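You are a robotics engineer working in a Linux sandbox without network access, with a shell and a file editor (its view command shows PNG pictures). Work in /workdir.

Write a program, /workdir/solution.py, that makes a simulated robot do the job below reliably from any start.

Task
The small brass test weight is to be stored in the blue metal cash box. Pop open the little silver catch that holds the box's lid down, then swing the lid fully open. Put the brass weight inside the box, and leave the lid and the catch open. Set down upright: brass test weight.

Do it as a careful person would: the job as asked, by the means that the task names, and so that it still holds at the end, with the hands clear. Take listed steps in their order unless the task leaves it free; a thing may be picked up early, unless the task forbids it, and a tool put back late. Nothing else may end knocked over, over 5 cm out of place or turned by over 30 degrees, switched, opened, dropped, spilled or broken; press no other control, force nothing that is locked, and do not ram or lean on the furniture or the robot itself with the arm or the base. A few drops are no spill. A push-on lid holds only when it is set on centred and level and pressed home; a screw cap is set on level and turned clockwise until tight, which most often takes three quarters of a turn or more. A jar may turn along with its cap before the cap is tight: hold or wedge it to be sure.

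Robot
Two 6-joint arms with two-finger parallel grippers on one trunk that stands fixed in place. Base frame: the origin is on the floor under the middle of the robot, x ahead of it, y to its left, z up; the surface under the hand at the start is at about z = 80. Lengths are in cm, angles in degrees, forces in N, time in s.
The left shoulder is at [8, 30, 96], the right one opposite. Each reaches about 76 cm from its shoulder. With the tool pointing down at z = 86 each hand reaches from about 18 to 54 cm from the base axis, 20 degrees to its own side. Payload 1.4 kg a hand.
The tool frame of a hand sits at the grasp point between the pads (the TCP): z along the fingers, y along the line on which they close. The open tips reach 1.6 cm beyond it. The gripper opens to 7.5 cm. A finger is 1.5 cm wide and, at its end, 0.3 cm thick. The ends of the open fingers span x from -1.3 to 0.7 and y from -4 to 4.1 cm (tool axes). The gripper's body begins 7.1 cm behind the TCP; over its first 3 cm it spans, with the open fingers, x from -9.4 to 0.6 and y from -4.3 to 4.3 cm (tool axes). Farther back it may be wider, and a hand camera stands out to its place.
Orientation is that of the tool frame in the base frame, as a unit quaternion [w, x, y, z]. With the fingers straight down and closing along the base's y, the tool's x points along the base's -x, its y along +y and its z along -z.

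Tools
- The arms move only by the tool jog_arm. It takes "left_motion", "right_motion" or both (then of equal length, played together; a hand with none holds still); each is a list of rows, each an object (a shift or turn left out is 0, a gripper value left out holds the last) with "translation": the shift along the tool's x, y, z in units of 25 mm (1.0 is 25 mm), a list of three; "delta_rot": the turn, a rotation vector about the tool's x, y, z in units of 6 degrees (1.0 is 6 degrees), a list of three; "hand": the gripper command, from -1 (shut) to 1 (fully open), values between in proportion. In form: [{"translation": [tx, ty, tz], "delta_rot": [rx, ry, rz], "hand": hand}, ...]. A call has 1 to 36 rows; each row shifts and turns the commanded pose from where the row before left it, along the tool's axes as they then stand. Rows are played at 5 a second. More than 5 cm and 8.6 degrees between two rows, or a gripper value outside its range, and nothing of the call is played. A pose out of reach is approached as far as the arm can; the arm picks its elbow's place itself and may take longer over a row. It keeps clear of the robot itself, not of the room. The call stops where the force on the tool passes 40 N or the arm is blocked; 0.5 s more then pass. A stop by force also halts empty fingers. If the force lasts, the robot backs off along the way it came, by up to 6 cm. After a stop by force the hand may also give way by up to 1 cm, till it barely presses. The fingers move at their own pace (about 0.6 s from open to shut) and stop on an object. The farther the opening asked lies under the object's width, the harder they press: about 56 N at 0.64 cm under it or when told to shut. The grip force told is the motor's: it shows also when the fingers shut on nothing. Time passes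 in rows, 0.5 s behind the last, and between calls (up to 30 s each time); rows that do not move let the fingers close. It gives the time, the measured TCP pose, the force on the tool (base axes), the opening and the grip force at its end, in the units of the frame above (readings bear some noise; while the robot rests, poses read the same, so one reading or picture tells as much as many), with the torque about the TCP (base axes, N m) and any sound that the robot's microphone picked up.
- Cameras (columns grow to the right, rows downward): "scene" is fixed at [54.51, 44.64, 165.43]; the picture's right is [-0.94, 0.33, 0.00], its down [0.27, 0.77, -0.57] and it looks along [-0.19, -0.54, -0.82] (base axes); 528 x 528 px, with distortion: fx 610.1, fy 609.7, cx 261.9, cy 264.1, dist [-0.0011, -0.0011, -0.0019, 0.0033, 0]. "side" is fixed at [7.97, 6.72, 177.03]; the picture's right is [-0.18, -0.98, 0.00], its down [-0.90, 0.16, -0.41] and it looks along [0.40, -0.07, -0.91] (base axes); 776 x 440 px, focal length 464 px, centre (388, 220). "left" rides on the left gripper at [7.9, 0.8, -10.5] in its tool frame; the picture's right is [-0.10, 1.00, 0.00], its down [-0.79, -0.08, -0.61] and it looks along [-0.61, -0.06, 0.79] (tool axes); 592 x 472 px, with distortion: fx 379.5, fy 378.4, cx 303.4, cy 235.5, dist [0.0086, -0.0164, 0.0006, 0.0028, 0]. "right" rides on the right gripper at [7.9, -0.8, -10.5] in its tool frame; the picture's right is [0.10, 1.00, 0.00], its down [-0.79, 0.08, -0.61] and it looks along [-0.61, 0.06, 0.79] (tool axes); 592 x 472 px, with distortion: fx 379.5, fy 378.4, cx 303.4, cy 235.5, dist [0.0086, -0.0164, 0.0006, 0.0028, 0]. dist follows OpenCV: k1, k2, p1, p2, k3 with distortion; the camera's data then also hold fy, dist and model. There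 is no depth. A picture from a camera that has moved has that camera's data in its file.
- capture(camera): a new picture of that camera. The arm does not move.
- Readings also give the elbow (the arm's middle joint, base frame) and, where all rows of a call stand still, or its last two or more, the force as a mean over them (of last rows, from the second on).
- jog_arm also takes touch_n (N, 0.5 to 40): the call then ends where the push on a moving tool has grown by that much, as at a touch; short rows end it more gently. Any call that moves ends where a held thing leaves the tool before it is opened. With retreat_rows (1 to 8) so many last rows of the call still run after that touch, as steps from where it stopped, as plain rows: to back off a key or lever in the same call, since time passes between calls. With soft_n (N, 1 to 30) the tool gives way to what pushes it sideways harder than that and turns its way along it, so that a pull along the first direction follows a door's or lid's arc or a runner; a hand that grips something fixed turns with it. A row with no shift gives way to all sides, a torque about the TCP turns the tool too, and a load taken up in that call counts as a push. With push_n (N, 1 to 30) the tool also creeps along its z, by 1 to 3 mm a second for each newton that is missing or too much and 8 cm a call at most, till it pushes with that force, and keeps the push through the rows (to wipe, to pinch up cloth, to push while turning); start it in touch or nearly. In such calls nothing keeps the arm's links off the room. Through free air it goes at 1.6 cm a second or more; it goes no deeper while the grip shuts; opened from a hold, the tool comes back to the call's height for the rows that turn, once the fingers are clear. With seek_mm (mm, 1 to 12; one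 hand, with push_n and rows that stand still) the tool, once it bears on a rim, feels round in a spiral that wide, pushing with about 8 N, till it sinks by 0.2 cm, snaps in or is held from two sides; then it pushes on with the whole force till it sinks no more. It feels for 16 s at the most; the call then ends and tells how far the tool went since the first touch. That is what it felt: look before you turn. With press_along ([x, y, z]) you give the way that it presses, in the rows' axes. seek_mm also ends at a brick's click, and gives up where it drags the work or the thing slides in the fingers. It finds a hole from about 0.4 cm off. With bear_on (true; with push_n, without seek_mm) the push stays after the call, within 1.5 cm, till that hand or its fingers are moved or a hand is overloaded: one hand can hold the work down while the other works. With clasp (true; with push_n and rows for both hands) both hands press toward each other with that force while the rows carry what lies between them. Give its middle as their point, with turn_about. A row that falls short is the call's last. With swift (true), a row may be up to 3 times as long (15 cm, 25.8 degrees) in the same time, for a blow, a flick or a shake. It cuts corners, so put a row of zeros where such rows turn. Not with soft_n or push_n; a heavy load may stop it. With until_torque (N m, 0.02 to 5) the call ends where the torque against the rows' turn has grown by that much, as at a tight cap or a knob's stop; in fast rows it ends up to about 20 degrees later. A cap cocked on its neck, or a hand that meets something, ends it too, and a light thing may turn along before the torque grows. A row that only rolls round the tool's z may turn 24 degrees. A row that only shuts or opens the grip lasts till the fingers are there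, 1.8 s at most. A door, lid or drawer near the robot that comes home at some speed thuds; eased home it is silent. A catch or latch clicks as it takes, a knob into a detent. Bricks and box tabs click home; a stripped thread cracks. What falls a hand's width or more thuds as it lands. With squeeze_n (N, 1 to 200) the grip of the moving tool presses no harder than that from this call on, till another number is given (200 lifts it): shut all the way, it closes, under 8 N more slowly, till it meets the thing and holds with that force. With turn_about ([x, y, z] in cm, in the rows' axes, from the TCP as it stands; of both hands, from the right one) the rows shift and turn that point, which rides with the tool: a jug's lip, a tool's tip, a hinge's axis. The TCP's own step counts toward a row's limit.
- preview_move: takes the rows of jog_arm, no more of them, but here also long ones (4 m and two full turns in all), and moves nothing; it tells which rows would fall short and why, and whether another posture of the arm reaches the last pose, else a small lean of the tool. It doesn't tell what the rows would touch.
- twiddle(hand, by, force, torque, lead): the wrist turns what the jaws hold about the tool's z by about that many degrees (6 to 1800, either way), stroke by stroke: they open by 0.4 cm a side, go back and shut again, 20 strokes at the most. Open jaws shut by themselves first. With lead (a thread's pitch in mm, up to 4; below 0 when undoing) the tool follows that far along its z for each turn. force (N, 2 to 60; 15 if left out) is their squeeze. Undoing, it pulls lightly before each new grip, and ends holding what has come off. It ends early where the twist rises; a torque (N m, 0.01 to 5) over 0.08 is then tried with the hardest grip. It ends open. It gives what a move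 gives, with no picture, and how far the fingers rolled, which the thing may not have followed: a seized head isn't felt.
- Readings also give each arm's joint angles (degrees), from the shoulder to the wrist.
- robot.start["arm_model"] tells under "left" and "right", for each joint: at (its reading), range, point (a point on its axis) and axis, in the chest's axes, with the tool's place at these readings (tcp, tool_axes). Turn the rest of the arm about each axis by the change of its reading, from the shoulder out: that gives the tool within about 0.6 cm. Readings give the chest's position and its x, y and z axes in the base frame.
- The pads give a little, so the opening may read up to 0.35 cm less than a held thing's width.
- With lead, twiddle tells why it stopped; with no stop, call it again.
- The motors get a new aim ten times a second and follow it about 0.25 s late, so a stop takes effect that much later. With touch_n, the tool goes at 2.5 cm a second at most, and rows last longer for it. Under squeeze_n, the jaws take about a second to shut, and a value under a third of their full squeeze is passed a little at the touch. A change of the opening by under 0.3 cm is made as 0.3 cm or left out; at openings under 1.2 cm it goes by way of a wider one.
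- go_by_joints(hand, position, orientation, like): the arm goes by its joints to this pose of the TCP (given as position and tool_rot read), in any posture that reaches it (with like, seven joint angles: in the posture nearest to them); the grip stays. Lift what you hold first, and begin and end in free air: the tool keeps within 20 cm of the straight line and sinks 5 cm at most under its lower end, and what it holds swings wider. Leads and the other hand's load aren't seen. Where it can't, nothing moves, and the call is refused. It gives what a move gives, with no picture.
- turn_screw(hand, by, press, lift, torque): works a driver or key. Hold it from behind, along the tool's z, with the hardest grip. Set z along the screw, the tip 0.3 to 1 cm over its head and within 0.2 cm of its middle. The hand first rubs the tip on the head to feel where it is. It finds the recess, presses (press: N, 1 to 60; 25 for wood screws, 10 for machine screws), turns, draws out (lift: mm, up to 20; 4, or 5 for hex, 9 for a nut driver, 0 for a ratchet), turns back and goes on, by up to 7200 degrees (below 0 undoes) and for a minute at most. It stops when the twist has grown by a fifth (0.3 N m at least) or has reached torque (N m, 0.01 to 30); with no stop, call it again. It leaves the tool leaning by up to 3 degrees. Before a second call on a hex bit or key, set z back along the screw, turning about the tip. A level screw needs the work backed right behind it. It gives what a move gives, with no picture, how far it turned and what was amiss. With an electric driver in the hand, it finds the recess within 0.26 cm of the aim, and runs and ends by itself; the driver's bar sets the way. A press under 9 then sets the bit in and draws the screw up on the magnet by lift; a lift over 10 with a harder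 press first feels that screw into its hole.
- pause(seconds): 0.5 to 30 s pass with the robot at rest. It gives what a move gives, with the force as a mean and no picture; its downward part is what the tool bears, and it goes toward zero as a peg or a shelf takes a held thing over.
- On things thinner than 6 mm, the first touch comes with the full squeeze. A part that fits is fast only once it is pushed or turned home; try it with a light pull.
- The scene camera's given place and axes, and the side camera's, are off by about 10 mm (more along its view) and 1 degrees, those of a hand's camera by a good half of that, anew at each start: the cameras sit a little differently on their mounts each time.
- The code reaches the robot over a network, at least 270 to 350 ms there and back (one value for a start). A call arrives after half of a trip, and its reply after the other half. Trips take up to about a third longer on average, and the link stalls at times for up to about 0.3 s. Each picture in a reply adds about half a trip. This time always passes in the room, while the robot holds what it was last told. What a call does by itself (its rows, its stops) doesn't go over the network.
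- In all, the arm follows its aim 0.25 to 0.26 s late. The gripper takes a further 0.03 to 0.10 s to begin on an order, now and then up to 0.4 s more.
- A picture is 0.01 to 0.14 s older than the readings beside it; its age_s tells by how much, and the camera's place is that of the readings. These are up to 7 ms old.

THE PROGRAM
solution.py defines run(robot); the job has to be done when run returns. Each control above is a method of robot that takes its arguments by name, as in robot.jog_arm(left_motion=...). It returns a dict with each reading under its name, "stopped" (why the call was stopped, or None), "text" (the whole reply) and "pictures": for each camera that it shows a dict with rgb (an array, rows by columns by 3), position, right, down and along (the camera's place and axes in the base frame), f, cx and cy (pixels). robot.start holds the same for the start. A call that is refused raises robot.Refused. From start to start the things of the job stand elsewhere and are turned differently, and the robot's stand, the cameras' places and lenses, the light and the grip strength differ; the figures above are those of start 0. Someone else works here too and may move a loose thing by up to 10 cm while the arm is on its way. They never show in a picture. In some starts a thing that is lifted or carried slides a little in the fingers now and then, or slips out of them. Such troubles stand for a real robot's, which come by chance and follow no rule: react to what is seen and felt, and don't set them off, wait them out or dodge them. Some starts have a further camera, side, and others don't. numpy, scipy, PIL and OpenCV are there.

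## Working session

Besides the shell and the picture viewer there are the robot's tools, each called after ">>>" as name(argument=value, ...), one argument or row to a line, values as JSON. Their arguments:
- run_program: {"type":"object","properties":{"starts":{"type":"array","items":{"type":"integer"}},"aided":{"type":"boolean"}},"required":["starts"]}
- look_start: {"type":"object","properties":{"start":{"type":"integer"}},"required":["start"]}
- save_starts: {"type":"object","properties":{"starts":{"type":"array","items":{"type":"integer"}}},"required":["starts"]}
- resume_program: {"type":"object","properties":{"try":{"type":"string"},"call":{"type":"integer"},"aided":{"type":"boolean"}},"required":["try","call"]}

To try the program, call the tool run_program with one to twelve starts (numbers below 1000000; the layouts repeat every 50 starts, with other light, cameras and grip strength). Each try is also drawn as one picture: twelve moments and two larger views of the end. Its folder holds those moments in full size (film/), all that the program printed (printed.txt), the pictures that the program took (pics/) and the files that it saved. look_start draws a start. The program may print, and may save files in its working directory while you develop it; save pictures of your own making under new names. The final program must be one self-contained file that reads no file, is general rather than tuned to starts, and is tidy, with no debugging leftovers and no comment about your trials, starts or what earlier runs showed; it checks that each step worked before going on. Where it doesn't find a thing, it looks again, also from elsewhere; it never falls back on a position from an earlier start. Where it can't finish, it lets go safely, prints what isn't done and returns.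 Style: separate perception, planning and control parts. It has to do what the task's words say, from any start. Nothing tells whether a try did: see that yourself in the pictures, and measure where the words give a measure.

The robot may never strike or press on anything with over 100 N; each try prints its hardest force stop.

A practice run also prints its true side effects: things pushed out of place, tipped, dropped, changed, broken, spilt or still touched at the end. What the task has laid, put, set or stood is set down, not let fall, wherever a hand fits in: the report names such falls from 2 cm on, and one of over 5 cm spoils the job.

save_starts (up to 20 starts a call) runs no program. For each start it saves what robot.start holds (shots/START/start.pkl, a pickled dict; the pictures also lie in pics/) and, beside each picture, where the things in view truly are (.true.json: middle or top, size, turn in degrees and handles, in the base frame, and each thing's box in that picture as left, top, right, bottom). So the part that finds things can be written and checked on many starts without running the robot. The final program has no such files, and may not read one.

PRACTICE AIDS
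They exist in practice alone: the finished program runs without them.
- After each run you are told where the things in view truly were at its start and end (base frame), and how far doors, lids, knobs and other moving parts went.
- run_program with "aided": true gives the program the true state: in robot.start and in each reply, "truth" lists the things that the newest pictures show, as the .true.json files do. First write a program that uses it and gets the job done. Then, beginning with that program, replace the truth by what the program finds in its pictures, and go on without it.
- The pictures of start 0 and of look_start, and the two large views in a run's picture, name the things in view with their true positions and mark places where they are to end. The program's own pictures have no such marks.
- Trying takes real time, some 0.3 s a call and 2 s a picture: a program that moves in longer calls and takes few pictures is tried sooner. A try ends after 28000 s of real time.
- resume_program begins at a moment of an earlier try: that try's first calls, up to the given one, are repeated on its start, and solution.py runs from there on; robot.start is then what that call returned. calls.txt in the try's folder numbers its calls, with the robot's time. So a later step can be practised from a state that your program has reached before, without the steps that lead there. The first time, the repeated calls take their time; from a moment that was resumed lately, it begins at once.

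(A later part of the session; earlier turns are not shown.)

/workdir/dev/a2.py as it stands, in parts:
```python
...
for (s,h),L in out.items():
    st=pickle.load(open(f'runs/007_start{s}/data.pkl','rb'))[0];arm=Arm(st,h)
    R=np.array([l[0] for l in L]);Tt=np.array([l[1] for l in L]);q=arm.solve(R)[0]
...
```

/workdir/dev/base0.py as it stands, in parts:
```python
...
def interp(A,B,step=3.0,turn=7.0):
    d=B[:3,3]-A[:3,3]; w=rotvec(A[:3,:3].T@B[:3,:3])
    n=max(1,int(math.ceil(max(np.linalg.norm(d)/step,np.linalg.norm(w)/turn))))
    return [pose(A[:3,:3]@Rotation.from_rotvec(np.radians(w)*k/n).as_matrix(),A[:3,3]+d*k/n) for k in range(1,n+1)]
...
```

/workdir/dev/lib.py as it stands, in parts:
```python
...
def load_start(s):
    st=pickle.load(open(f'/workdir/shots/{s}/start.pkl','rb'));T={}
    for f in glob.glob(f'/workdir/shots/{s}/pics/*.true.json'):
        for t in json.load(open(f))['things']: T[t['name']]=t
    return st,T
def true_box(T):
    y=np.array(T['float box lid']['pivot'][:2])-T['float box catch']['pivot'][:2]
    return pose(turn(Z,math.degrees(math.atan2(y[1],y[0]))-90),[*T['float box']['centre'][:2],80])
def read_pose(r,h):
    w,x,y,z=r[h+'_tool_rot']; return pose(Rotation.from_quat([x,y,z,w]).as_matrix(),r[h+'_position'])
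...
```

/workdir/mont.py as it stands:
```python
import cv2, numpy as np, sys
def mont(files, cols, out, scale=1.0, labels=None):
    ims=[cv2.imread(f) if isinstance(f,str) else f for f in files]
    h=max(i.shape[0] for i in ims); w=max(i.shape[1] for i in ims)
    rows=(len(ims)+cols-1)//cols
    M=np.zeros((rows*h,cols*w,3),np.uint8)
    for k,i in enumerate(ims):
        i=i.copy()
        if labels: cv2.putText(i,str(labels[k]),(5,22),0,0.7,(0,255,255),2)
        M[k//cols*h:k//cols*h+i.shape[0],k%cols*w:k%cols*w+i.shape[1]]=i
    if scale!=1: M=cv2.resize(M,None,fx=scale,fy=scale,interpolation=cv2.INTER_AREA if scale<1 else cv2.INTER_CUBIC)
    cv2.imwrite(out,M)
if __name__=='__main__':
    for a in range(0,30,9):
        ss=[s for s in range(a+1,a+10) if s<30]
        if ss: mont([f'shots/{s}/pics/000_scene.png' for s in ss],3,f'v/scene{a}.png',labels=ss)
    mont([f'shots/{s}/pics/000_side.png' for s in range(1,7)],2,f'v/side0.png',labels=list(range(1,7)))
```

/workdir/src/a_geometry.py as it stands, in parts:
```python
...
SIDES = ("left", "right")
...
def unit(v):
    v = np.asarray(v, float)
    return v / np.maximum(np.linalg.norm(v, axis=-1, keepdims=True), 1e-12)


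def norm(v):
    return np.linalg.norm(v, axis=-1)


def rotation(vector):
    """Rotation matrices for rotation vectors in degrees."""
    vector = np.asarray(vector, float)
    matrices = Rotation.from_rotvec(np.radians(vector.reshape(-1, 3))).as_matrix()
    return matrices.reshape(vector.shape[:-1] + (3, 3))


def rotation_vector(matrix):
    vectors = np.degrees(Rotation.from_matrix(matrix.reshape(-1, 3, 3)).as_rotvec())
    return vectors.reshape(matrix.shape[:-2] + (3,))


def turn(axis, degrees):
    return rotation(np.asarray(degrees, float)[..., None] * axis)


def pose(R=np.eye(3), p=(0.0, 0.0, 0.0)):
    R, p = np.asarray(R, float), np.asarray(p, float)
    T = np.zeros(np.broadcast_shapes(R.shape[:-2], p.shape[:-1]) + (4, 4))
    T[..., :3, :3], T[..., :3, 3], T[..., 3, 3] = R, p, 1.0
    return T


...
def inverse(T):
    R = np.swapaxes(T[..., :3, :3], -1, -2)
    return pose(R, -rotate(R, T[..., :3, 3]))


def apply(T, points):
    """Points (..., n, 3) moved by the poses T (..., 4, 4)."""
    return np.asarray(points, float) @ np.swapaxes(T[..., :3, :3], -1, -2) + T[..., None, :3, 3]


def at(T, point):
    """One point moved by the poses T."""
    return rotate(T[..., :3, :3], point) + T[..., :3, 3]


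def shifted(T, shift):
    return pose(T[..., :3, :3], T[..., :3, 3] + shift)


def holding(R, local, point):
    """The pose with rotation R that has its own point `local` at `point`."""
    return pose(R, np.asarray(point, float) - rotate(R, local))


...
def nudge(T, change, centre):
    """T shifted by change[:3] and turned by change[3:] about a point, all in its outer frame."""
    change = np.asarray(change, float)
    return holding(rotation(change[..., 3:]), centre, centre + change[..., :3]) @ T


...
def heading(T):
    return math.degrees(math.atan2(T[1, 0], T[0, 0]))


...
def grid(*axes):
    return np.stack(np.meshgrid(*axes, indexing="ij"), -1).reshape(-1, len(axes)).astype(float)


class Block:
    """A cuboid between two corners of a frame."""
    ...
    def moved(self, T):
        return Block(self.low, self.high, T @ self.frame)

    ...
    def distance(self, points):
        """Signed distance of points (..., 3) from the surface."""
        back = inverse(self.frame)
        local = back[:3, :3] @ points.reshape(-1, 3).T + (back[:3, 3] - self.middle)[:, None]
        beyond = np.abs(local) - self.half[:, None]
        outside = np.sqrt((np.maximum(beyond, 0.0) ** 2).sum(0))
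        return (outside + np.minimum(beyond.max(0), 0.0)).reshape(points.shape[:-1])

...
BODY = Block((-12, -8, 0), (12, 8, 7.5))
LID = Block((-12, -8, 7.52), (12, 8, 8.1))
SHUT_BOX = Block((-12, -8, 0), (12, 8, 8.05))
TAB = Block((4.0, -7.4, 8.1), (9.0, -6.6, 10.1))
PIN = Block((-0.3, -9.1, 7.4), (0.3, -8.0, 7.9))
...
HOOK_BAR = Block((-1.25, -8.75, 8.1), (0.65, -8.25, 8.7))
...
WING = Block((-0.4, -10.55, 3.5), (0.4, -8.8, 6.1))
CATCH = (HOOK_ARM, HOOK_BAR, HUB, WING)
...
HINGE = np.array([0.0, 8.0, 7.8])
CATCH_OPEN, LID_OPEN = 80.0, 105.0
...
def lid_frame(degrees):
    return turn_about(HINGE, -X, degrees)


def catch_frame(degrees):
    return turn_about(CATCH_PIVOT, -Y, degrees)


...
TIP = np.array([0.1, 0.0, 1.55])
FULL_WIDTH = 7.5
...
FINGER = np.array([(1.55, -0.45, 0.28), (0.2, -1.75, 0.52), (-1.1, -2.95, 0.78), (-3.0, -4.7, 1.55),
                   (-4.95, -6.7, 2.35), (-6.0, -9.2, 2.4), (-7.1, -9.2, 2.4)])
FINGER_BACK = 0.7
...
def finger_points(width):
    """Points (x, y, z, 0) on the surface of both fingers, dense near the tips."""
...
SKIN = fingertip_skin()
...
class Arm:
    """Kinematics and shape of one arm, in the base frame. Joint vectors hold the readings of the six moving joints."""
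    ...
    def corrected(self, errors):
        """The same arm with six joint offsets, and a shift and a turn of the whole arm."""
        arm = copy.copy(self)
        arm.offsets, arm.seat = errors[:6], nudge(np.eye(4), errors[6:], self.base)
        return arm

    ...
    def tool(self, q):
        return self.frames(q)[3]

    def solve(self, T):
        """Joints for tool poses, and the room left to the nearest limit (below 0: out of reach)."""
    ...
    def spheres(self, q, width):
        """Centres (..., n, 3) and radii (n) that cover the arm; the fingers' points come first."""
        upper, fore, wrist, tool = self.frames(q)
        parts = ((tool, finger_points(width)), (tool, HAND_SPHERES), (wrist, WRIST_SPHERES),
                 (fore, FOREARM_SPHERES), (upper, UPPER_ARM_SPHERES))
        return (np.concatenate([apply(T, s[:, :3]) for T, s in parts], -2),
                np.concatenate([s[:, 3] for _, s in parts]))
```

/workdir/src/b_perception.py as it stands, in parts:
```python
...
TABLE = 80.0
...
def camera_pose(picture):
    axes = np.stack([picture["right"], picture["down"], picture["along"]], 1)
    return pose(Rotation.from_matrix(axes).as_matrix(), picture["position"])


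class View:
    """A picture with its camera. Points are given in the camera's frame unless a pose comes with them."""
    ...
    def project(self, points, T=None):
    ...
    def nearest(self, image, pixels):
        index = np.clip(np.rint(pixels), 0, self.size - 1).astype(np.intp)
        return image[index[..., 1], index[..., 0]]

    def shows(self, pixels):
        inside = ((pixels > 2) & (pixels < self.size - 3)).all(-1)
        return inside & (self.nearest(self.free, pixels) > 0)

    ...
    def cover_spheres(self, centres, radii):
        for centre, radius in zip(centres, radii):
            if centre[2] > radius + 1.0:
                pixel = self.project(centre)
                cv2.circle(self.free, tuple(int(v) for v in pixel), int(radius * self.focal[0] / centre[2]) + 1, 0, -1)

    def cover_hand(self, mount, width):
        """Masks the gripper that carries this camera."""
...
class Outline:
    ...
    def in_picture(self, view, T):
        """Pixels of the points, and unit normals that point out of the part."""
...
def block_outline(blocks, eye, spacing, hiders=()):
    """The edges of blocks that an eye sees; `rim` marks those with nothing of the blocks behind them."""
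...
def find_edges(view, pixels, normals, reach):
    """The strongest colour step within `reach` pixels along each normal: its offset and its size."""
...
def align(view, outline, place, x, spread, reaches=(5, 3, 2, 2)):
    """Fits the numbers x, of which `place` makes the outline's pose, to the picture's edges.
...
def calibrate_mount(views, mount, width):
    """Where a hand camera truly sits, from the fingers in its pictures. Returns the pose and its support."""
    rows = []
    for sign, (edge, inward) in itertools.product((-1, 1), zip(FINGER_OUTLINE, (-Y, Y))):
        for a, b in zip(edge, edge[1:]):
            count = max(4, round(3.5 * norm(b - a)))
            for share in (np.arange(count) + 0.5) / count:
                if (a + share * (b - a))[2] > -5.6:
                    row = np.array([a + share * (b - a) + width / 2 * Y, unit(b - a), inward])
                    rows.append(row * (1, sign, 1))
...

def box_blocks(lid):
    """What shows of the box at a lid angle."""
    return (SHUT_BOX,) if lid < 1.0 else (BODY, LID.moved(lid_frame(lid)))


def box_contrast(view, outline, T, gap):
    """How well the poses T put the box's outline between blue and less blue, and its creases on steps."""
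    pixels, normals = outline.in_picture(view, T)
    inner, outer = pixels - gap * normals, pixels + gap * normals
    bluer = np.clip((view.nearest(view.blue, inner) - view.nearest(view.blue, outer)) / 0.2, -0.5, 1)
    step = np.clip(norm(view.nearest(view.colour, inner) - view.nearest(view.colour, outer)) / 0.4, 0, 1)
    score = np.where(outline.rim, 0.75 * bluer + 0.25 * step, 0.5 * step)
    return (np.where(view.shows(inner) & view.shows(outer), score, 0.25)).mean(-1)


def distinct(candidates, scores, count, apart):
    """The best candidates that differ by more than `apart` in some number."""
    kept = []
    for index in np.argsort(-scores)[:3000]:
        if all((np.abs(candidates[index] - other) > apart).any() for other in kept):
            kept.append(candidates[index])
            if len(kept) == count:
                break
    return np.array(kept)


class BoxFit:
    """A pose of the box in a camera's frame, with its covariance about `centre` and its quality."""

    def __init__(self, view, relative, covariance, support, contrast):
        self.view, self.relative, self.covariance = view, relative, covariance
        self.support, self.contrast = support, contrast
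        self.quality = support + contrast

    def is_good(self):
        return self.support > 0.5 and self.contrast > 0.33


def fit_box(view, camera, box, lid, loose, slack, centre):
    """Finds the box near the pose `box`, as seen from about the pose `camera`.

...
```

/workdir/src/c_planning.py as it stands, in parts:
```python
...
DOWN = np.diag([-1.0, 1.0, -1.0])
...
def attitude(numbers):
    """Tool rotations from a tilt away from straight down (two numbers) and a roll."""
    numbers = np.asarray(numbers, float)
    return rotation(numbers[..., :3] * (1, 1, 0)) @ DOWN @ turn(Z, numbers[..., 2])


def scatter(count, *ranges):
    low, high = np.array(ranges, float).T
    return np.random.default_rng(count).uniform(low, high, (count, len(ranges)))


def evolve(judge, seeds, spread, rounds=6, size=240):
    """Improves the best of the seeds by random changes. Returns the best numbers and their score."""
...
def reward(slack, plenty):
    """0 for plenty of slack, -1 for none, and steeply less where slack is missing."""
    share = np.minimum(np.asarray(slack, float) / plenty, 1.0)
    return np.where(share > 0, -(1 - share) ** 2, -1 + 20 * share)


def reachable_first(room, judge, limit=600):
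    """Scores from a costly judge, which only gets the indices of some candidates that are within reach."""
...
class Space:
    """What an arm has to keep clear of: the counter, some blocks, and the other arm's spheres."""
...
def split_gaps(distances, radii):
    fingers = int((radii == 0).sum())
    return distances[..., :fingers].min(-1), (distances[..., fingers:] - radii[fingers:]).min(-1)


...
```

```bash
cd /workdir; cat > src/e_lid.py <<'E'


# ---- The lid ----

SWING_END = 102.0
PAD = np.array([(x, 0.0, z) for z in np.arange(TIP[2], -1.5, -0.15)
                for x in np.arange(FINGER_BACK, np.interp(-z, -FINGER[:, 0], FINGER[:, 1]) - 0.05, -0.15)])


class Swing:
    """A way to open the lid, in the box's frame.

    The tool goes from `hover` to path[0], along the path and on to `leave`. With an `opening`,
    it pinches the tab, which is then `held` wide; without, its shut fingers lift the lid by the pin.
    """

    def __init__(self, side, hover, path, angles, leave, opening, held, score):
        self.side, self.hover, self.path, self.angles, self.leave = side, hover, path, angles, leave
        self.opening, self.held, self.score = opening, held, score


def swing_gaps(arm, q, width, box, angles, space):
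    """Clearance of the fingers from the lid and from all else, and of the rest of the arm from anything."""
    centres, radii = arm.spheres(q, width)
    fingers, rest = split_gaps(space.distance(centres), radii)
    on_lid, beside_lid = split_gaps(LID.distance(apply(inverse(box @ lid_frame(angles)), centres)), radii)
    return on_lid, fingers, np.minimum(rest, beside_lid)


def plan_pinch(arm, box, space, now):
    """The best way to swing the lid by its tab: held by its faces, or by its ends, about which it can turn."""
    def swings(numbers, spin, angles):
        by_ends = spin % 180 != 0
        R = turn(Z, spin) @ rotation(numbers[:, :3] * (1, 0, 1)) @ DOWN @ turn(Y, numbers[:, 1])
        heights = PAD @ R[:, 2].T
        heights -= heights.min(0)
        weights = np.clip((1.6 - heights) / 0.3, 0, 1)
        weights /= weights.sum(0)
        local = weights.T @ PAD
        spot = np.c_[TAB.middle[0] + np.clip(numbers[:, 3], -1.6, 1.6) * (not by_ends),
                     np.full(len(R), TAB.middle[1]), TAB.low[2] + 0.4 + (weights * heights).sum(0)]
        share = angles / SWING_END
        pivot = (numbers[:, 4:5] * share + numbers[:, 5:6] * 4 * share * (1 - share)) * by_ends
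        path = lid_frame(angles) @ holding(turn(X, pivot) @ R[:, None], local[:, None], spot[:, None])
        hover = shifted(path[:, 0], 3.0 * unit(Z - R[:, :, 2]))
        leave = path[:, -1] @ pose(p=-4.0 * Z)
        return np.concatenate([hover[:, None], path, leave[:, None]], 1), pivot

    def judge_of(spin, held, opening):
        angles = np.linspace(0, SWING_END, 9)

        def judge(numbers):
            path, pivot = swings(numbers, spin, angles)
            q, room = arm.solve(box @ path)

            def score(chosen):
                lids = np.r_[0, angles, LID_OPEN]
                on_lid, fingers, rest = swing_gaps(arm, q[chosen], held, box, lids, space)
                askew = norm(numbers[chosen][:, [0, 2]])
                return (2 * reward(room[chosen].min(-1) - 1.5, 8.0) + 2 * reward(rest.min(-1) - 0.7, 1.8)
                        + reward(np.minimum(on_lid, fingers).min(-1) + 0.05, 0.3) - (askew / 9) ** 2
                        - 0.008 * np.abs(np.diff(pivot[chosen])).sum(-1) - 0.001 * norm(q[chosen, 0] - now))
            return reachable_first(room.min(-1) - 1.5, score, 250)
        return judge

    best = None
    for spin, held, opening in ((0, 0.8, 3.4), (180, 0.8, 3.4), (90, 5.0, FULL_WIDTH), (270, 5.0, FULL_WIDTH)):
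        seeds = scatter(1500, (-5, 5), (-70, 70), (-5, 5), (-1.6, 1.6), (-10, 110), (-20, 20))
        numbers, score = evolve(judge_of(spin, held, opening), seeds, np.array([3, 8, 3, 0.8, 12, 8]), size=70)
        if best is None or score > best.score:
            angles = np.linspace(0, SWING_END, 52)
            path = swings(numbers[None], spin, angles)[0][0]
            best = Swing(arm.side, path[0], path[1:-1], angles, path[-1], opening, held, score)
    return best


def lid_resting_on(points):
    """The angle at which the lid rests on points (..., n, 3), and how far under it they reach."""
    y, z = HINGE[1] - points[..., 1], points[..., 2] - HINGE[2]
    radius = np.hypot(y, z)
    depth = np.minimum(HINGE[1] - LID.low[1] - radius, LID.high[0] - np.abs(points[..., 0]))
    angles = np.degrees(np.arctan2(z, y) + (HINGE[2] - LID.low[2]) / np.maximum(radius, 1.0))
    return np.where(depth > 0, angles, 0.0).max(-1), depth.max(-1)


def plan_prise(arm, box, catch, space, now):
    """The best way to lift the lid with the fingertips under its pin, slip under its edge and push it over."""
    tips = np.r_[SKIN[::3], finger_points(0.0)[:, :3]]
    catch_blocks = [block.moved(catch_frame(catch)) for block in CATCH]

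    def swings(numbers, steps):
        """Steps from -2 to -1 lift the pin, on to 0 they slip under the lid, and on to 1 they swing it."""
        R = box[:3, :3].T @ attitude(numbers)
        skin = (SKIN - TIP) @ np.swapaxes(R, -1, -2)
        tip = np.c_[numbers[:, 3], BODY.low[1] - 0.05 - skin[..., 1].max(-1), np.zeros(len(R))]
        skin = skin + tip[:, None]
        under = np.minimum(PIN.high[0] + 0.15 - np.abs(skin[..., 0]), skin[..., 1] - PIN.low[1] + 0.2)
        tip[:, 2] = PIN.low[2] - 0.45 - np.where(under > 0, skin[..., 2], 0.0).max(-1)
        radius = np.hypot(HINGE[1] - tip[:, 1:2], tip[:, 2:] - HINGE[2])
        first = np.degrees(np.arctan2(tip[:, 2:] - HINGE[2], HINGE[1] - tip[:, 1:2]))
        lifted = np.clip(numbers[:, 4:5], 2.0, 9.0)
        slipped, share = np.clip(steps + 1, 0, 1), np.clip(steps, 0, 1)
        spins = (numbers[:, None, 7:10] * share[:, None] + numbers[:, None, 10:13] * (4 * share * (1 - share))[:, None])
        R = rotation(spins) @ R[:, None]
        x = tip[:, :1] + numbers[:, 5:6] * share
        radius = radius - numbers[:, 6:7] * slipped

        def poses(last):
            polar = np.radians(first + (lifted - first) * np.clip(steps + 2, 0, 1) + 8.0 * slipped
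                               + (last - lifted - 8.0) * share)
            return holding(R, TIP, np.stack([x, HINGE[1] - radius * np.cos(polar), HINGE[2] + radius * np.sin(polar)], -1))

        path = poses(2 * SWING_END - lid_resting_on(apply(poses(SWING_END)[:, -1], tips))[0][:, None])
        hover = shifted(path[:, 0], -3.0 * Y)
        leave = shifted(path[:, -1], 3.5 * unit(-path[:, -1, :3, 2] - Y))
        return np.concatenate([hover[:, None], path, leave[:, None]], 1), skin

    steps = np.array([-2, -1, -0.67, -0.33, 0, 0.15, 0.3, 0.5, 0.7, 0.85, 1.0])

    def judge(numbers):
        path, skin = swings(numbers, steps)
        q, room = arm.solve(box @ path)

        def score(chosen):
            angles, depth = lid_resting_on(apply(path[chosen], tips))
            angles[:, 2] = np.clip(numbers[chosen, 4], 2.0, 9.0)
            angles[:, -1] = LID_OPEN
            _, fingers, rest = swing_gaps(arm, q[chosen], 0.0, box, angles, space)
            near = apply(path[chosen, :2], SKIN)
            beside = np.min([block.distance(near) for block in catch_blocks], 0).min((-1, -2))
            overlap = np.min([np.minimum(0.9 - np.abs(skin[chosen, :, 0] + shift), skin[chosen, :, 1] - PIN.low[1]).max(-1)
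                              for shift in (-0.7, 0.7)], 0)
            slope = np.degrees(np.arcsin(-path[chosen, 1, 2, 2]))
            ahead = np.diff(angles[:, 2:-1]).min(-1)
            return (2 * reward(room[chosen].min(-1) - 1.5, 8.0) + 2 * reward(rest.min(-1) - 0.7, 1.8)
                    + reward(fingers[:, 3:].min(-1), 0.6) + 2 * reward(beside + 0.2, 0.7) + 2 * reward(overlap - 0.3, 0.55)
                    + 2 * reward(depth[:, 5:-1].min(-1) - 1.5, 1.2) + reward(ahead + 0.5, 1.0)
                    - (np.maximum(slope - 5, 0) / 20) ** 2 - 0.004 * norm(numbers[chosen, 7:])
                    - 0.02 * np.abs(numbers[chosen, 5]) - 0.001 * norm(q[chosen, 0] - now))
        return reachable_first(room.min(-1) - 1.5, score, 400)

    turns = scatter(120000, (-100, 100), (-100, 100), (-180, 180))
    R = attitude(turns)
    turns = turns[(np.abs(R[:, 2, 2] + 0.25) < 0.3) & (R[:, :, 2] @ box[:3, 1] > -0.1) & (np.abs(R[:, 2, 1]) > 0.6)]
    turns = turns[arm.solve(holding(attitude(turns), TIP, at(box, (0, -8.5, 6.5))))[1] > 1.5][:1200]
    if not len(turns):
        return None
    seeds = np.c_[turns, scatter(len(turns), (-0.5, 0.8), (4, 7), (-8, 8), (2.5, 4), *[(-25, 25)] * 3, *[(-4, 4)] * 3)]
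    spread = np.array([6, 6, 10, 0.3, 1, 2, 0.4] + [10] * 3 + [5] * 3)
    numbers, score = evolve(judge, seeds, spread, rounds=12, size=110)
    path = swings(numbers[None], np.r_[np.linspace(-2, 0, 13)[:-1], np.linspace(0, 1, 41)])[0][0]
    return Swing(arm.side, path[0], path[1:-1], lid_resting_on(apply(path[1:-1], tips))[0], path[-1], 0.0, 0.0, score)
E
cat > dev/t_lid.py <<'E'
from lib import *
for s in list(map(int,sys.argv[1:])) or range(38):
    st,T=load_start(s);B=true_box(T);w=np.array(T['brass test weight']['centre'])
    space=Space([BODY.moved(B),Block(w-(2,2,3),w+(2,2,3.2))]+[b.moved(B@catch_frame(78.)) for b in CATCH])
    out=f'{s:2d} {B[:2,3]} {heading(B):4.0f}';t=time.time()
    for h in SIDES:
        arm=Arm(st,h);now=arm.solve(read_pose(st,h))[0]
        p=plan_pinch(arm,B,space,now);r=plan_prise(arm,B,78.,space,now)
        out+=f' | {h[0]} pinch {p.score:6.1f} w{p.held}'
        if r: out+=f' prise {r.score:6.1f} z{r.path[0][:3,2]}'
    print(out,f'{time.time()-t:.1f}s',flush=True)
E
python3 dev/t_lid.py
```

```text
 0 [44.6 -3.2]  -89 | l pinch   -2.8 w5.0 prise   -0.8 z[-0.33  0.91 -0.26] | r pinch   -1.8 w5.0 prise   -0.6 z[ 0.32  0.9  -0.28] 3.4s
 1 [54.1 -2.7]  -28 | l pinch   -0.6 w0.8 prise   -1.1 z[ 0.71  0.7  -0.1 ] | r pinch   -3.0 w5.0 prise   -0.2 z[-0.14  0.98 -0.15] 3.0s
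 2 [ 42.1 -10.2] -108 | l pinch   -3.0 w5.0 prise   -1.3 z[ 0.31  0.9  -0.31] | r pinch   -1.2 w5.0 prise   -1.2 z[ 0.24  0.92 -0.31] 3.1s
 3 [46.  -3.6]  -84 | l pinch   -2.8 w5.0 prise   -0.5 z[ 0.36  0.91 -0.23] | r pinch   -1.8 w5.0 prise   -0.4 z[ 0.39  0.9  -0.19] 3.5s
 4 [63.4  2.5]   11 | l pinch  -30.9 w0.8 prise  -92.9 z[ 0.99 -0.04 -0.16] | r pinch -1000.4 w0.8 prise   -0.3 z[ 0.29  0.95 -0.08] 2.4s
 5 [61.2 -3.6]  162 | l pinch   -0.1 w0.8 prise   -1.5 z[-0.43  0.88 -0.19] | r pinch   -0.1 w0.8 prise  -98.2 z[-0.97 -0.11 -0.21] 2.8s
 6 [61.5  0.3]  -48 | l pinch  -71.8 w0.8 prise   -0.2 z[ 0.33  0.94 -0.12] | r pinch  -17.0 w5.0 prise   -0.3 z[ 0.15  0.98 -0.14] 2.7s
 7 [ 52.1 -16.7]  -37 | l pinch   -5.0 w0.8 prise   -2.8 z[ 0.93  0.36 -0.11] | r pinch   -4.8 w5.0 prise   -0.2 z[-0.18  0.97 -0.17] 3.1s
 8 [ 54.8 -19.9]   56 | l pinch -119.5 w5.0 | r pinch   -0.7 w5.0 prise   -5.6 z[ 0.91  0.1  -0.41] 2.3s
 9 [ 54.5 -12.7]   99 | l pinch   -0.1 w0.8 prise -126.6 z[-0.89 -0.31 -0.34] | r pinch   -0.4 w5.0 1.5s
10 [ 58.6 -18.1]   83 | l pinch -108.3 w5.0 | r pinch   -0.5 w5.0 prise -500.0 z[ 0.97 -0.2  -0.13] 1.2s
11 [58.7 -8.1] -157 | l pinch   -8.7 w5.0 prise   -0.3 z[-0.2   0.97 -0.14] | r pinch   -0.1 w0.8 prise   -0.7 z[-0.6   0.79 -0.13] 2.9s
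12 [54.6 -6.6]   82 | l pinch   -0.9 w5.0 prise -500.0 z[-0.91 -0.4  -0.1 ] | r pinch   -1.2 w5.0 prise  -79.3 z[ 1.   -0.07 -0.03] 1.7s
13 [44.9  4.1]   12 | l pinch   -0.5 w0.8 prise   -4.2 z[ 0.9   0.15 -0.41] | r pinch   -5.0 w5.0 prise   -0.3 z[ 0.21  0.97 -0.16] 3.2s
14 [53.7 -8. ] -166 | l pinch   -3.0 w5.0 prise   -0.4 z[-0.07  0.97 -0.22] | r pinch   -0.1 w0.8 prise   -2.3 z[-0.85  0.37 -0.37] 3.3s
15 [51.8 -8.5]  -61 | l pinch  -49.0 w0.8 prise   -0.3 z[ 0.26  0.95 -0.15] | r pinch   -3.6 w5.0 prise   -0.6 z[-0.26  0.94 -0.24] 2.7s
16 [ 58.5 -11.1]   55 | l pinch  -85.8 w5.0 | r pinch   -2.5 w0.8 prise   -6.0 z[ 0.93  0.12 -0.34] 1.7s
17 [ 58.5 -12.7] -123 | l pinch -1022.3 w5.0 prise   -0.2 z[-0.09  0.99 -0.12] | r pinch   -1.8 w0.8 prise   -0.2 z[-0.04  0.99 -0.12] 2.6s
18 [46.3  9. ] -168 | l pinch   -1.8 w5.0 prise   -1.1 z[-0.4   0.88 -0.23] | r pinch   -0.1 w0.8 prise   -6.2 z[-0.95  0.22 -0.23] 3.4s
19 [58.  -9.3]  130 | l pinch   -0.1 w0.8 prise   -3.2 z[-0.93  0.26 -0.26] | r pinch   -0.4 w5.0 prise -203.1 z[-0.93 -0.36 -0.08] 2.4s
20 [46.4 -2. ] -100 | l pinch   -4.1 w5.0 prise   -0.5 z[ 0.03  0.97 -0.23] | r pinch   -2.5 w5.0 prise   -0.3 z[ 0.18  0.97 -0.19] 3.2s
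21 [56.2 -9.6]  153 | l pinch   -0.1 w0.8 prise   -0.9 z[-0.38  0.92 -0.13] | r pinch   -0.1 w0.8 prise  -29.9 z[-0.95 -0.07 -0.29] 3.2s
22 [ 64.3 -10.7]  156 | l pinch   -0.1 w0.8 prise   -0.9 z[-0.47  0.88 -0.08] | r pinch   -0.1 w0.8 prise  -90.0 z[-0.98 -0.09 -0.17] 2.9s
23 [ 47.7 -16.5]  163 | l pinch   -1.9 w0.8 prise   -0.6 z[-0.27  0.94 -0.2 ] | r pinch   -0.7 w0.8 prise   -3.4 z[-0.87  0.3  -0.39] 3.5s
24 [ 60.6 -11.5]  157 | l pinch   -0.1 w0.8 prise   -1.2 z[-0.72  0.68 -0.08] | r pinch   -0.1 w0.8 prise  -27.8 z[-0.97 -0.02 -0.24] 3.1s
25 [ 57.5 -16.1]   76 | l pinch  -87.9 w5.0 | r pinch   -0.6 w5.0 prise  -93.0 z[ 0.97 -0.1  -0.21] 1.7s
26 [ 58.7 -15.4]    6 | l pinch -1025.2 w0.8 | r pinch   -6.5 w0.8 prise   -0.6 z[ 0.49  0.86 -0.16] 2.1s
27 [ 50.3 -20.1]  118 | l pinch   -0.1 w0.8 prise   -5.6 z[-0.95  0.16 -0.27] | r pinch   -0.3 w5.0 prise -106.8 z[-0.79 -0.17 -0.58] 2.6s
28 [43.  -8.8]  -76 | l pinch   -4.7 w5.0 prise   -1.9 z[ 0.48  0.77 -0.41] | r pinch   -1.8 w5.0 prise   -1.2 z[ 0.29  0.89 -0.35] 3.3s
29 [ 58.3 -12.4]  110 | l pinch   -0.1 w0.8 prise -129.5 z[-0.96 -0.21 -0.16] | r pinch   -0.4 w5.0 1.3s
30 [ 49.5 -22.8]  133 | l pinch   -0.1 w0.8 prise   -2.1 z[-0.83  0.53 -0.14] | r pinch   -0.3 w5.0 prise   -9.0 z[-0.77 -0.03 -0.64] 3.9s
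31 [ 53.4 -11.4]   71 | l pinch   -5.0 w5.0 | r pinch   -0.6 w5.0 prise  -17.6 z[ 0.97  0.06 -0.23] 2.2s
32 [54.9 -5.4]    7 | l pinch  -21.6 w0.8 prise  -92.8 z[ 0.99 -0.05 -0.15] | r pinch   -5.0 w0.8 prise   -0.3 z[ 0.25  0.95 -0.19] 2.7s
33 [56.8 -7.1]   94 | l pinch   -0.4 w0.8 prise -500.0 z[-0.94 -0.32 -0.1 ] | r pinch   -1.2 w5.0 prise -117.8 z[ 0.94 -0.31 -0.15] 2.1s
34 [48.6 -7.3]   27 | l pinch   -2.2 w5.0 prise -500.0 z[ 0.94 -0.34 -0.08] | r pinch   -1.0 w0.8 prise   -0.6 z[ 0.52  0.83 -0.19] 2.1s
35 [ 53.4 -12.4] -132 | l pinch   -9.5 w5.0 prise   -0.2 z[-0.01  0.99 -0.15] | r pinch   -0.4 w0.8 prise   -0.3 z[-0.28  0.95 -0.14] 3.2s
36 [62.4 -0.8]   52 | l pinch  -80.2 w5.0 | r pinch  -29.0 w0.8 prise  -14.9 z[ 0.97  0.09 -0.22] 1.8s
37 [49.4  5.4]  -62 | l pinch   -3.2 w5.0 prise   -0.3 z[ 0.17  0.97 -0.18] | r pinch   -3.6 w5.0 prise   -0.4 z[ 0.17  0.96 -0.2 ] 3.4s
```

```bash
cd /workdir; python3 - <<'E'
s=open('src/b_perception.py').read()
a=s.index("def box_blocks(lid):")
s=s[:a]+'''def box_blocks(lid):
    """The box's big parts at a lid angle."""
    return (SHUT_BOX,) if lid < 1.0 else (BODY, LID.moved(lid_frame(lid)))


def box_contrast(view, outline, T, gap):
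    """How well the poses T put the box's outline between blue and less blue, and its creases on steps."""
    pixels, normals = outline.in_picture(view, T)
    inner, outer = pixels - gap * normals, pixels + gap * normals
    bluer = np.clip((view.nearest(view.blue, inner) - view.nearest(view.blue, outer)) / 0.2, -0.5, 1)
    step = np.clip(norm(view.nearest(view.colour, inner) - view.nearest(view.colour, outer)) / 0.4, 0, 1)
    score = np.where(outline.rim, 0.75 * bluer + 0.25 * step, 0.5 * step)
    return (np.where(view.shows(inner) & view.shows(outer), score, 0.25)).mean(-1)


def distinct(candidates, scores, count, apart):
    """The best candidates that differ by more than `apart` in some number."""
    kept = []
    for index in np.argsort(-scores)[:3000]:
        if all((np.abs(candidates[index] - other) > apart).any() for other in kept):
            kept.append(candidates[index])
            if len(kept) == count:
                break
    return np.array(kept)


class BoxFit:
    """A pose of the box in a camera's frame, and the change of the camera's pose that gives it."""

    def __init__(self, relative, change, covariance, support, contrast):
        self.relative, self.change, self.covariance = relative, change, covariance
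        self.support, self.contrast = support, contrast
        self.quality = support + contrast

    def is_good(self):
        return self.support > 0.5 and self.contrast > 0.33


def fit_box(view, camera, covariance, lid, details=()):
    """Finds the box in a picture, from a guess of the camera's pose in the box's frame and its covariance."""
    root = np.linalg.cholesky(covariance)

    def place(x):
        return inverse(nudge(camera, x @ root.T, BODY.middle))

    def outline_at(x, spacing, extras=()):
        return block_outline(box_blocks(lid) + tuple(extras), inverse(place(x))[:3, 3], spacing)

    random = np.random.default_rng(1)
    outline = outline_at(np.zeros(6), 3.0)
    scale = view.focal[0] / max(norm(camera[:3, 3]), 15.0)
    crowd = random.normal(size=(3000, 6)) * 1.4
    for gap, width in ((1.0, 0.35), (0.7, 0.2), (0.45, 0.12), (0.3, 0.07), (0.2, 0.04)):
        scores = box_contrast(view, outline, place(crowd), max(2.0, gap * scale)) - 0.003 * (crowd ** 2).sum(-1)
        parents = crowd[np.argsort(-scores)[:int(200 * gap)]]
        crowd = parents[random.integers(len(parents), size=1200)] + random.normal(size=(1200, 6)) * width
    fits = []
    for x in np.r_[distinct(parents, -np.arange(len(parents)), 4, 0.25), [np.zeros(6)]]:
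        outline = outline_at(x, 0.5)
        x, spread, support = align(view, outline, place, x, np.ones(6), (8, 5, 3, 2, 2))
        contrast = box_contrast(view, outline, place(x), 3.0)
        if details:
            x, spread, _ = align(view, outline_at(x, 0.4, details), place, x, np.ones(6), (4, 3, 2))
        fits.append(BoxFit(place(x), root @ x, root @ spread @ root.T, support, contrast))
    return max(fits, key=lambda fit: fit.quality)


def search_box(view, camera, lid):
    """Looks all over the counter for the box. Returns its pose there, and the fit."""
    places = grid(np.arange(20.0, 95.0, 1.5), np.arange(-55.0, 55.0, 1.5), (TABLE,))
    back = inverse(camera)
    core = view.project(places[:, None] + grid((-4, 0, 4), (-4, 0, 4), (6,)), back)
    blue = np.where(view.shows(core), view.nearest(view.blue, core), 0.0).mean(-1)
    places = places[np.argsort(-blue)[:500]]
    guesses, scores = [], []
    for yaw in np.arange(0.0, 180.0 if lid < 1.0 else 360.0, 6.0):
        boxes = pose(turn(Z, yaw), places)
        outline = block_outline(box_blocks(lid), at(inverse(boxes[0]), camera[:3, 3]), 3.0)
        guesses.append(np.c_[places, np.full(len(places), yaw)])
        scores.append(box_contrast(view, outline, back @ boxes, 1.2 * view.focal[0] / norm(camera[:3, 3] - places[0])))
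    covariance = np.diag([1.6, 1.6, 1.2, 1.0, 1.0, 5.0]) ** 2
    fits = [fit_box(view, inverse(pose(turn(Z, guess[3]), guess[:3])) @ camera, covariance, lid)
            for guess in distinct(np.concatenate(guesses), np.concatenate(scores), 4, np.array([3, 3, 1, 15]))]
    fit = max(fits, key=lambda fit: fit.quality)
    box = camera @ fit.relative
    return pose(turn(Z, heading(box)), (box[0, 3], box[1, 3], TABLE)), fit


def edge_support(view, T, blocks, hiders, spacing=0.25):
    """The share of some blocks' edges that the picture shows, and how many points of them are in view."""
    outline = block_outline(blocks, inverse(T)[:3, 3], spacing, hiders)
    pixels, normals = outline.in_picture(view, T)
    shown = view.shows(pixels)
    if not shown.any():
        return 0.0, 0
    _, sizes = find_edges(view, pixels[shown], normals[shown], 1.5)
    return float(np.clip((sizes - 0.05) / 0.25, 0, 1).mean()), int(shown.sum())


def facing_evidence(view, relative):
    """Above 0 where the tab and the catch show on the side that the pose calls the front."""
    votes = []
    for T in (relative, relative @ pose(turn(Z, 180.0))):
        parts = [edge_support(view, T, blocks, (SHUT_BOX,)) for blocks in ((TAB,), (HOOK_BAR, WING))]
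        votes.append(sum((share - 0.35) * min(1.0, count / 25) for share, count in parts))
    return votes[0] - votes[1]


class Tracker:
    """A Kalman filter over the box's place, the errors of the arms' readings and those of the fixed cameras."""

    ARM_SPREAD = (0.4, 0.8, 0.6, 1.8, 1.0, 2.0, 0.5, 0.4, 0.5, 0.4, 0.6, 0.1)
    ARM_DRIFT = np.array([0.0, 0.0, 0.0, 0.4, 0.3, 0.4, 0.15, 0.15, 0.15, 0.0, 0.0, 0.0])
    CAMERA_SPREAD = (1.0, 1.0, 1.3, 0.8, 0.8, 0.8)
    FIT_ERROR = np.array([0.03, 0.03, 0.03, 0.12, 0.12, 0.12])

    def __init__(self, arms, fixed):
        self.arms, self.fixed, self.mounts, self.last_joints = arms, fixed, {}, {}
        spreads, self.slots = [1.0, 1.0, 1.0], {"box": slice(0, 3)}
        for name in list(arms) + list(fixed):
            spread = self.ARM_SPREAD if name in arms else self.CAMERA_SPREAD
            self.slots[name] = slice(len(spreads), len(spreads) + len(spread))
            spreads += spread
        self.state, self.covariance = np.zeros(len(spreads)), np.diag(spreads) ** 2

    def box(self, state=None):
        x, y, yaw = (self.state if state is None else state)[:3]
        return pose(turn(Z, yaw), (x, y, TABLE))

    def arm(self, side, state=None):
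        return self.arms[side].corrected((self.state if state is None else state)[self.slots[side]].copy())

    def camera(self, name, joints=None, state=None):
        if name in self.arms:
            return self.arm(name, state).tool(joints) @ self.mounts[name]
        errors = (self.state if state is None else state)[self.slots[name]]
        return nudge(self.fixed[name], errors, self.fixed[name][:3, 3])

    def loosen(self, name, spread):
        self.covariance[self.slots[name], self.slots[name]] += np.diag(spread) ** 2

    def put_box(self, box, spread=(2.0, 2.0, 3.0)):
        self.state[:3] = box[0, 3], box[1, 3], heading(box)
        self.covariance[:3, :] = self.covariance[:, :3] = 0.0
        self.loosen("box", spread)

    def observe(self, view, joints, lids, details=(), doubt=(0.0, 0.0, 0.0)):
        """Fits the box at some lid angles, and takes in the best fit if it is good. Returns it and its lid angle.

        `doubt` tells how far the box may have been moved meanwhile.
        """
        name = view.name
        if name in self.arms:
            moved = norm(joints - self.last_joints.get(name, joints))
            self.loosen(name, self.ARM_DRIFT * min(1.0, 0.2 + moved / 60))
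            self.last_joints[name] = joints
        covariance = self.covariance.copy()
        covariance[:3, :3] += np.diag(doubt) ** 2
        states = self.state + np.r_[[np.zeros(len(self.state))], 1e-3 * np.eye(len(self.state))]
        cameras = np.array([inverse(self.box(state)) @ self.camera(name, joints, state) for state in states])
        changes = cameras[1:] @ inverse(cameras[0])
        slopes = np.c_[at(changes, BODY.middle) - BODY.middle, rotation_vector(changes[:, :3, :3])].T / 1e-3
        expected = slopes @ covariance @ slopes.T + np.diag(self.FIT_ERROR) ** 2
        fit, lid = max(((fit_box(view, cameras[0], expected, lid, details), lid) for lid in lids),
                       key=lambda pair: pair[0].quality)
        if fit.is_good():
            gain = covariance @ slopes.T @ np.linalg.inv(expected)
            self.state += gain @ fit.change
            self.covariance = covariance - gain @ (expected - fit.covariance) @ gain.T
        return fit, lid
'''
open('src/b_perception.py','w').write(s)
E
cat > dev/t_trk.py <<'E'
from lib import *
for s in (3,14,34):
  st,B,log,looks=pickle.load(open(f'runs/007_start{s}/data.pkl','rb'))
  for det in ((),(TAB,HOOK_BAR,WING)):
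    arms={h:Arm(st,h) for h in SIDES};fixed={c:camera_pose(p) for c,p in st['pictures'].items() if c not in SIDES}
    k=Tracker(arms,fixed)
    vs={}
    for c in fixed:
        v=vs[c]=View(st['pictures'][c],c)
        for a in arms.values():
            P,r=a.spheres(a.solve(read_pose(st,a.side))[0],7.5); v.cover_spheres(apply(inverse(v.frame),P),r+1)
    b,f=search_box(vs['scene'],fixed['scene'],0)
    if facing_evidence(vs['scene'],f.relative)<0:b=b@pose(turn(Z,180.))
    k.put_box(b)
    for c in fixed: f,_=k.observe(vs[c],None,(0,));print(c,f'{f.support:.2f} {f.contrast:.2f}',k.state[:3]-[*B[:2,3],heading(B)])
    res=[]
    for h in SIDES:
        L=[l for l in looks if l[0]==h];views=[View(l[1],h) for l in L]
        k.mounts[h]=calibrate_mount(views[:3],inverse(L[0][3])@views[0].frame,7.5)[0]
        for l,v in zip(L,views):
            v.cover_hand(k.mounts[h],7.5);q=arms[h].solve(l[3])[0];before=inverse(k.box())@k.arm(h).tool(q)
            f,_=k.observe(v,q,(0,),det);after=inverse(k.box())@k.arm(h).tool(q)
            res.append([f.support,f.contrast,norm((after-before)[:3,3]),norm(rotation_vector(after[:3,:3]@before[:3,:3].T))])
    print(np.array(res).T);print('box err',k.state[:3]-[*B[:2,3],heading(B)])
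E
python3 dev/t_trk.py
```

```text
scene 0.89 0.71 [ 1.44  1.49 -0.96]
side 0.83 0.76 [ 0.59  0.73 -0.36]
[[0.95 0.97 0.95 0.9  0.87 0.85 0.95 0.92 0.91 0.91 0.88 0.78 0.85 0.86 0.92 0.79 0.87 0.92 0.8  0.91 0.88 0.87 0.86 0.86]
 [0.48 0.49 0.63 0.7  0.71 0.71 0.61 0.72 0.68 0.67 0.61 0.56 0.5  0.5  0.68 0.55 0.51 0.51 0.53 0.51 0.55 0.51 0.63 0.85]
 [1.68 0.08 0.27 0.32 0.09 0.13 0.24 0.19 0.04 0.04 0.19 0.46 0.59 0.09 0.1  0.29 0.23 0.1  0.3  0.21 0.13 0.04 0.24 0.23]
 [4.19 0.09 0.44 0.55 0.11 0.1  1.23 0.2  0.18 0.06 0.49 0.62 1.85 0.09 0.38 0.98 0.39 0.13 0.14 0.22 0.23 0.07 0.56 0.14]]
box err [-0.35  0.16  0.29]
scene 0.89 0.71 [ 1.44  1.49 -0.96]
side 0.83 0.76 [ 0.59  0.73 -0.36]
[[0.95 0.97 0.95 0.91 0.89 0.88 0.95 0.92 0.92 0.91 0.88 0.78 0.86 0.86 0.9  0.78 0.85 0.93 0.82 0.91 0.88 0.87 0.86 0.86]
 [0.48 0.49 0.63 0.7  0.7  0.71 0.61 0.72 0.68 0.67 0.61 0.56 0.5  0.49 0.62 0.55 0.51 0.5  0.53 0.51 0.55 0.51 0.63 0.85]
 [1.77 0.06 0.21 0.33 0.09 0.12 0.21 0.18 0.04 0.03 0.2  0.39 0.56 0.07 0.15 0.34 0.24 0.13 0.31 0.24 0.18 0.03 0.23 0.2 ]
 [4.14 0.1  0.47 0.56 0.12 0.11 1.31 0.24 0.18 0.07 0.52 0.74 1.93 0.06 0.15 0.62 0.49 0.11 0.11 0.25 0.26 0.08 0.6  0.13]]
box err [-0.34  0.16  0.27]
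scene 0.95 0.90 [0.39 1.27 0.84]
side 0.93 0.76 [0.43 1.19 0.55]
[[0.88 0.89 0.92 0.88 0.75 0.71 0.76 0.65 0.87 0.93 0.8  0.92 0.78 0.78 0.87 0.77 0.87 0.92 0.75 0.81 0.66 0.79 0.89 0.72]
 [0.63 0.6  0.69 0.52 0.49 0.54 0.46 0.37 0.64 0.62 0.4  0.7  0.55 0.55 0.57 0.72 0.61 0.6  0.73 0.62 0.6  0.59 0.54 0.7 ]
 [2.02 0.02 0.14 0.26 0.09 0.13 0.12 0.22 0.21 0.16 0.21 0.43 0.66 0.14 0.06 0.38 0.26 0.05 0.08 0.15 0.08 0.08 0.22 0.32]
 [4.67 0.08 0.4  0.48 0.16 0.3  0.81 0.21 0.95 0.25 0.69 0.48 3.9  0.09 0.61 0.4  0.31 0.08 0.23 0.21 0.55 0.13 0.12 0.62]]
box err [-0.51  0.16  0.16]
scene 0.95 0.90 [0.39 1.27 0.84]
side 0.93 0.76 [0.43 1.19 0.55]
[[0.88 0.89 0.92 0.89 0.75 0.68 0.76 0.67 0.87 0.94 0.8  0.91 0.76 0.74 0.89 0.76 0.87 0.92 0.75 0.82 0.67 0.78 0.89 0.73]
 [0.63 0.6  0.69 0.53 0.5  0.54 0.46 0.37 0.64 0.62 0.4  0.7  0.55 0.54 0.57 0.72 0.61 0.6  0.73 0.62 0.59 0.59 0.54 0.7 ]
 [2.03 0.03 0.14 0.27 0.08 0.17 0.08 0.21 0.22 0.15 0.06 0.26 0.75 0.13 0.32 0.36 0.27 0.04 0.08 0.14 0.08 0.09 0.28 0.37]
 [4.67 0.1  0.45 0.5  0.15 0.23 0.83 0.17 0.88 0.26 0.96 0.44 3.91 0.13 0.58 0.85 0.25 0.11 0.28 0.18 0.57 0.14 0.09 0.58]]
box err [-0.37  0.18  0.19]
scene 0.85 0.75 [ 0.92 -0.5  -0.06]
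side 0.96 0.85 [ 0.76 -0.25 -0.05]
[[0.8  0.9  0.81 0.9  0.97 0.97 0.8  0.75 0.92 0.93 0.82 0.95 0.91 0.89 0.9  0.68 0.94 0.93 0.88 0.91 0.92 0.94 0.94 0.83]
 [0.68 0.58 0.75 0.48 0.55 0.63 0.38 0.46 0.58 0.58 0.58 0.75 0.64 0.63 0.65 0.7  0.68 0.67 0.66 0.62 0.51 0.52 0.58 0.66]
 [0.51 0.07 0.24 0.13 0.31 0.03 0.25 0.13 0.25 0.01 0.52 0.49 0.74 0.03 0.3  0.26 0.14 0.13 0.25 0.2  0.21 0.01 0.33 0.16]
 [0.89 0.23 0.4  0.43 0.49 0.05 0.52 0.25 0.32 0.08 0.9  1.09 3.39 0.09 0.6  0.53 0.43 0.14 0.38 0.37 0.2  0.03 0.79 0.48]]
box err [ 0.74 -0.04 -0.06]
scene 0.85 0.75 [ 0.92 -0.5  -0.06]
side 0.96 0.85 [ 0.76 -0.25 -0.05]
[[0.8  0.9  0.8  0.89 0.97 0.97 0.79 0.74 0.92 0.93 0.82 0.95 0.91 0.89 0.9  0.68 0.94 0.93 0.88 0.92 0.91 0.95 0.94 0.83]
 [0.68 0.58 0.75 0.48 0.55 0.63 0.38 0.46 0.58 0.58 0.58 0.75 0.64 0.63 0.65 0.7  0.68 0.67 0.66 0.61 0.51 0.52 0.57 0.66]
 [0.56 0.06 0.27 0.14 0.33 0.02 0.28 0.15 0.26 0.01 0.49 0.49 0.71 0.03 0.31 0.26 0.15 0.12 0.27 0.2  0.24 0.01 0.32 0.18]
 [0.91 0.18 0.4  0.37 0.46 0.06 0.44 0.28 0.31 0.08 0.95 1.07 3.36 0.06 0.61 0.58 0.51 0.15 0.32 0.46 0.33 0.04 0.78 0.49]]
box err [ 0.73 -0.   -0.11]
```

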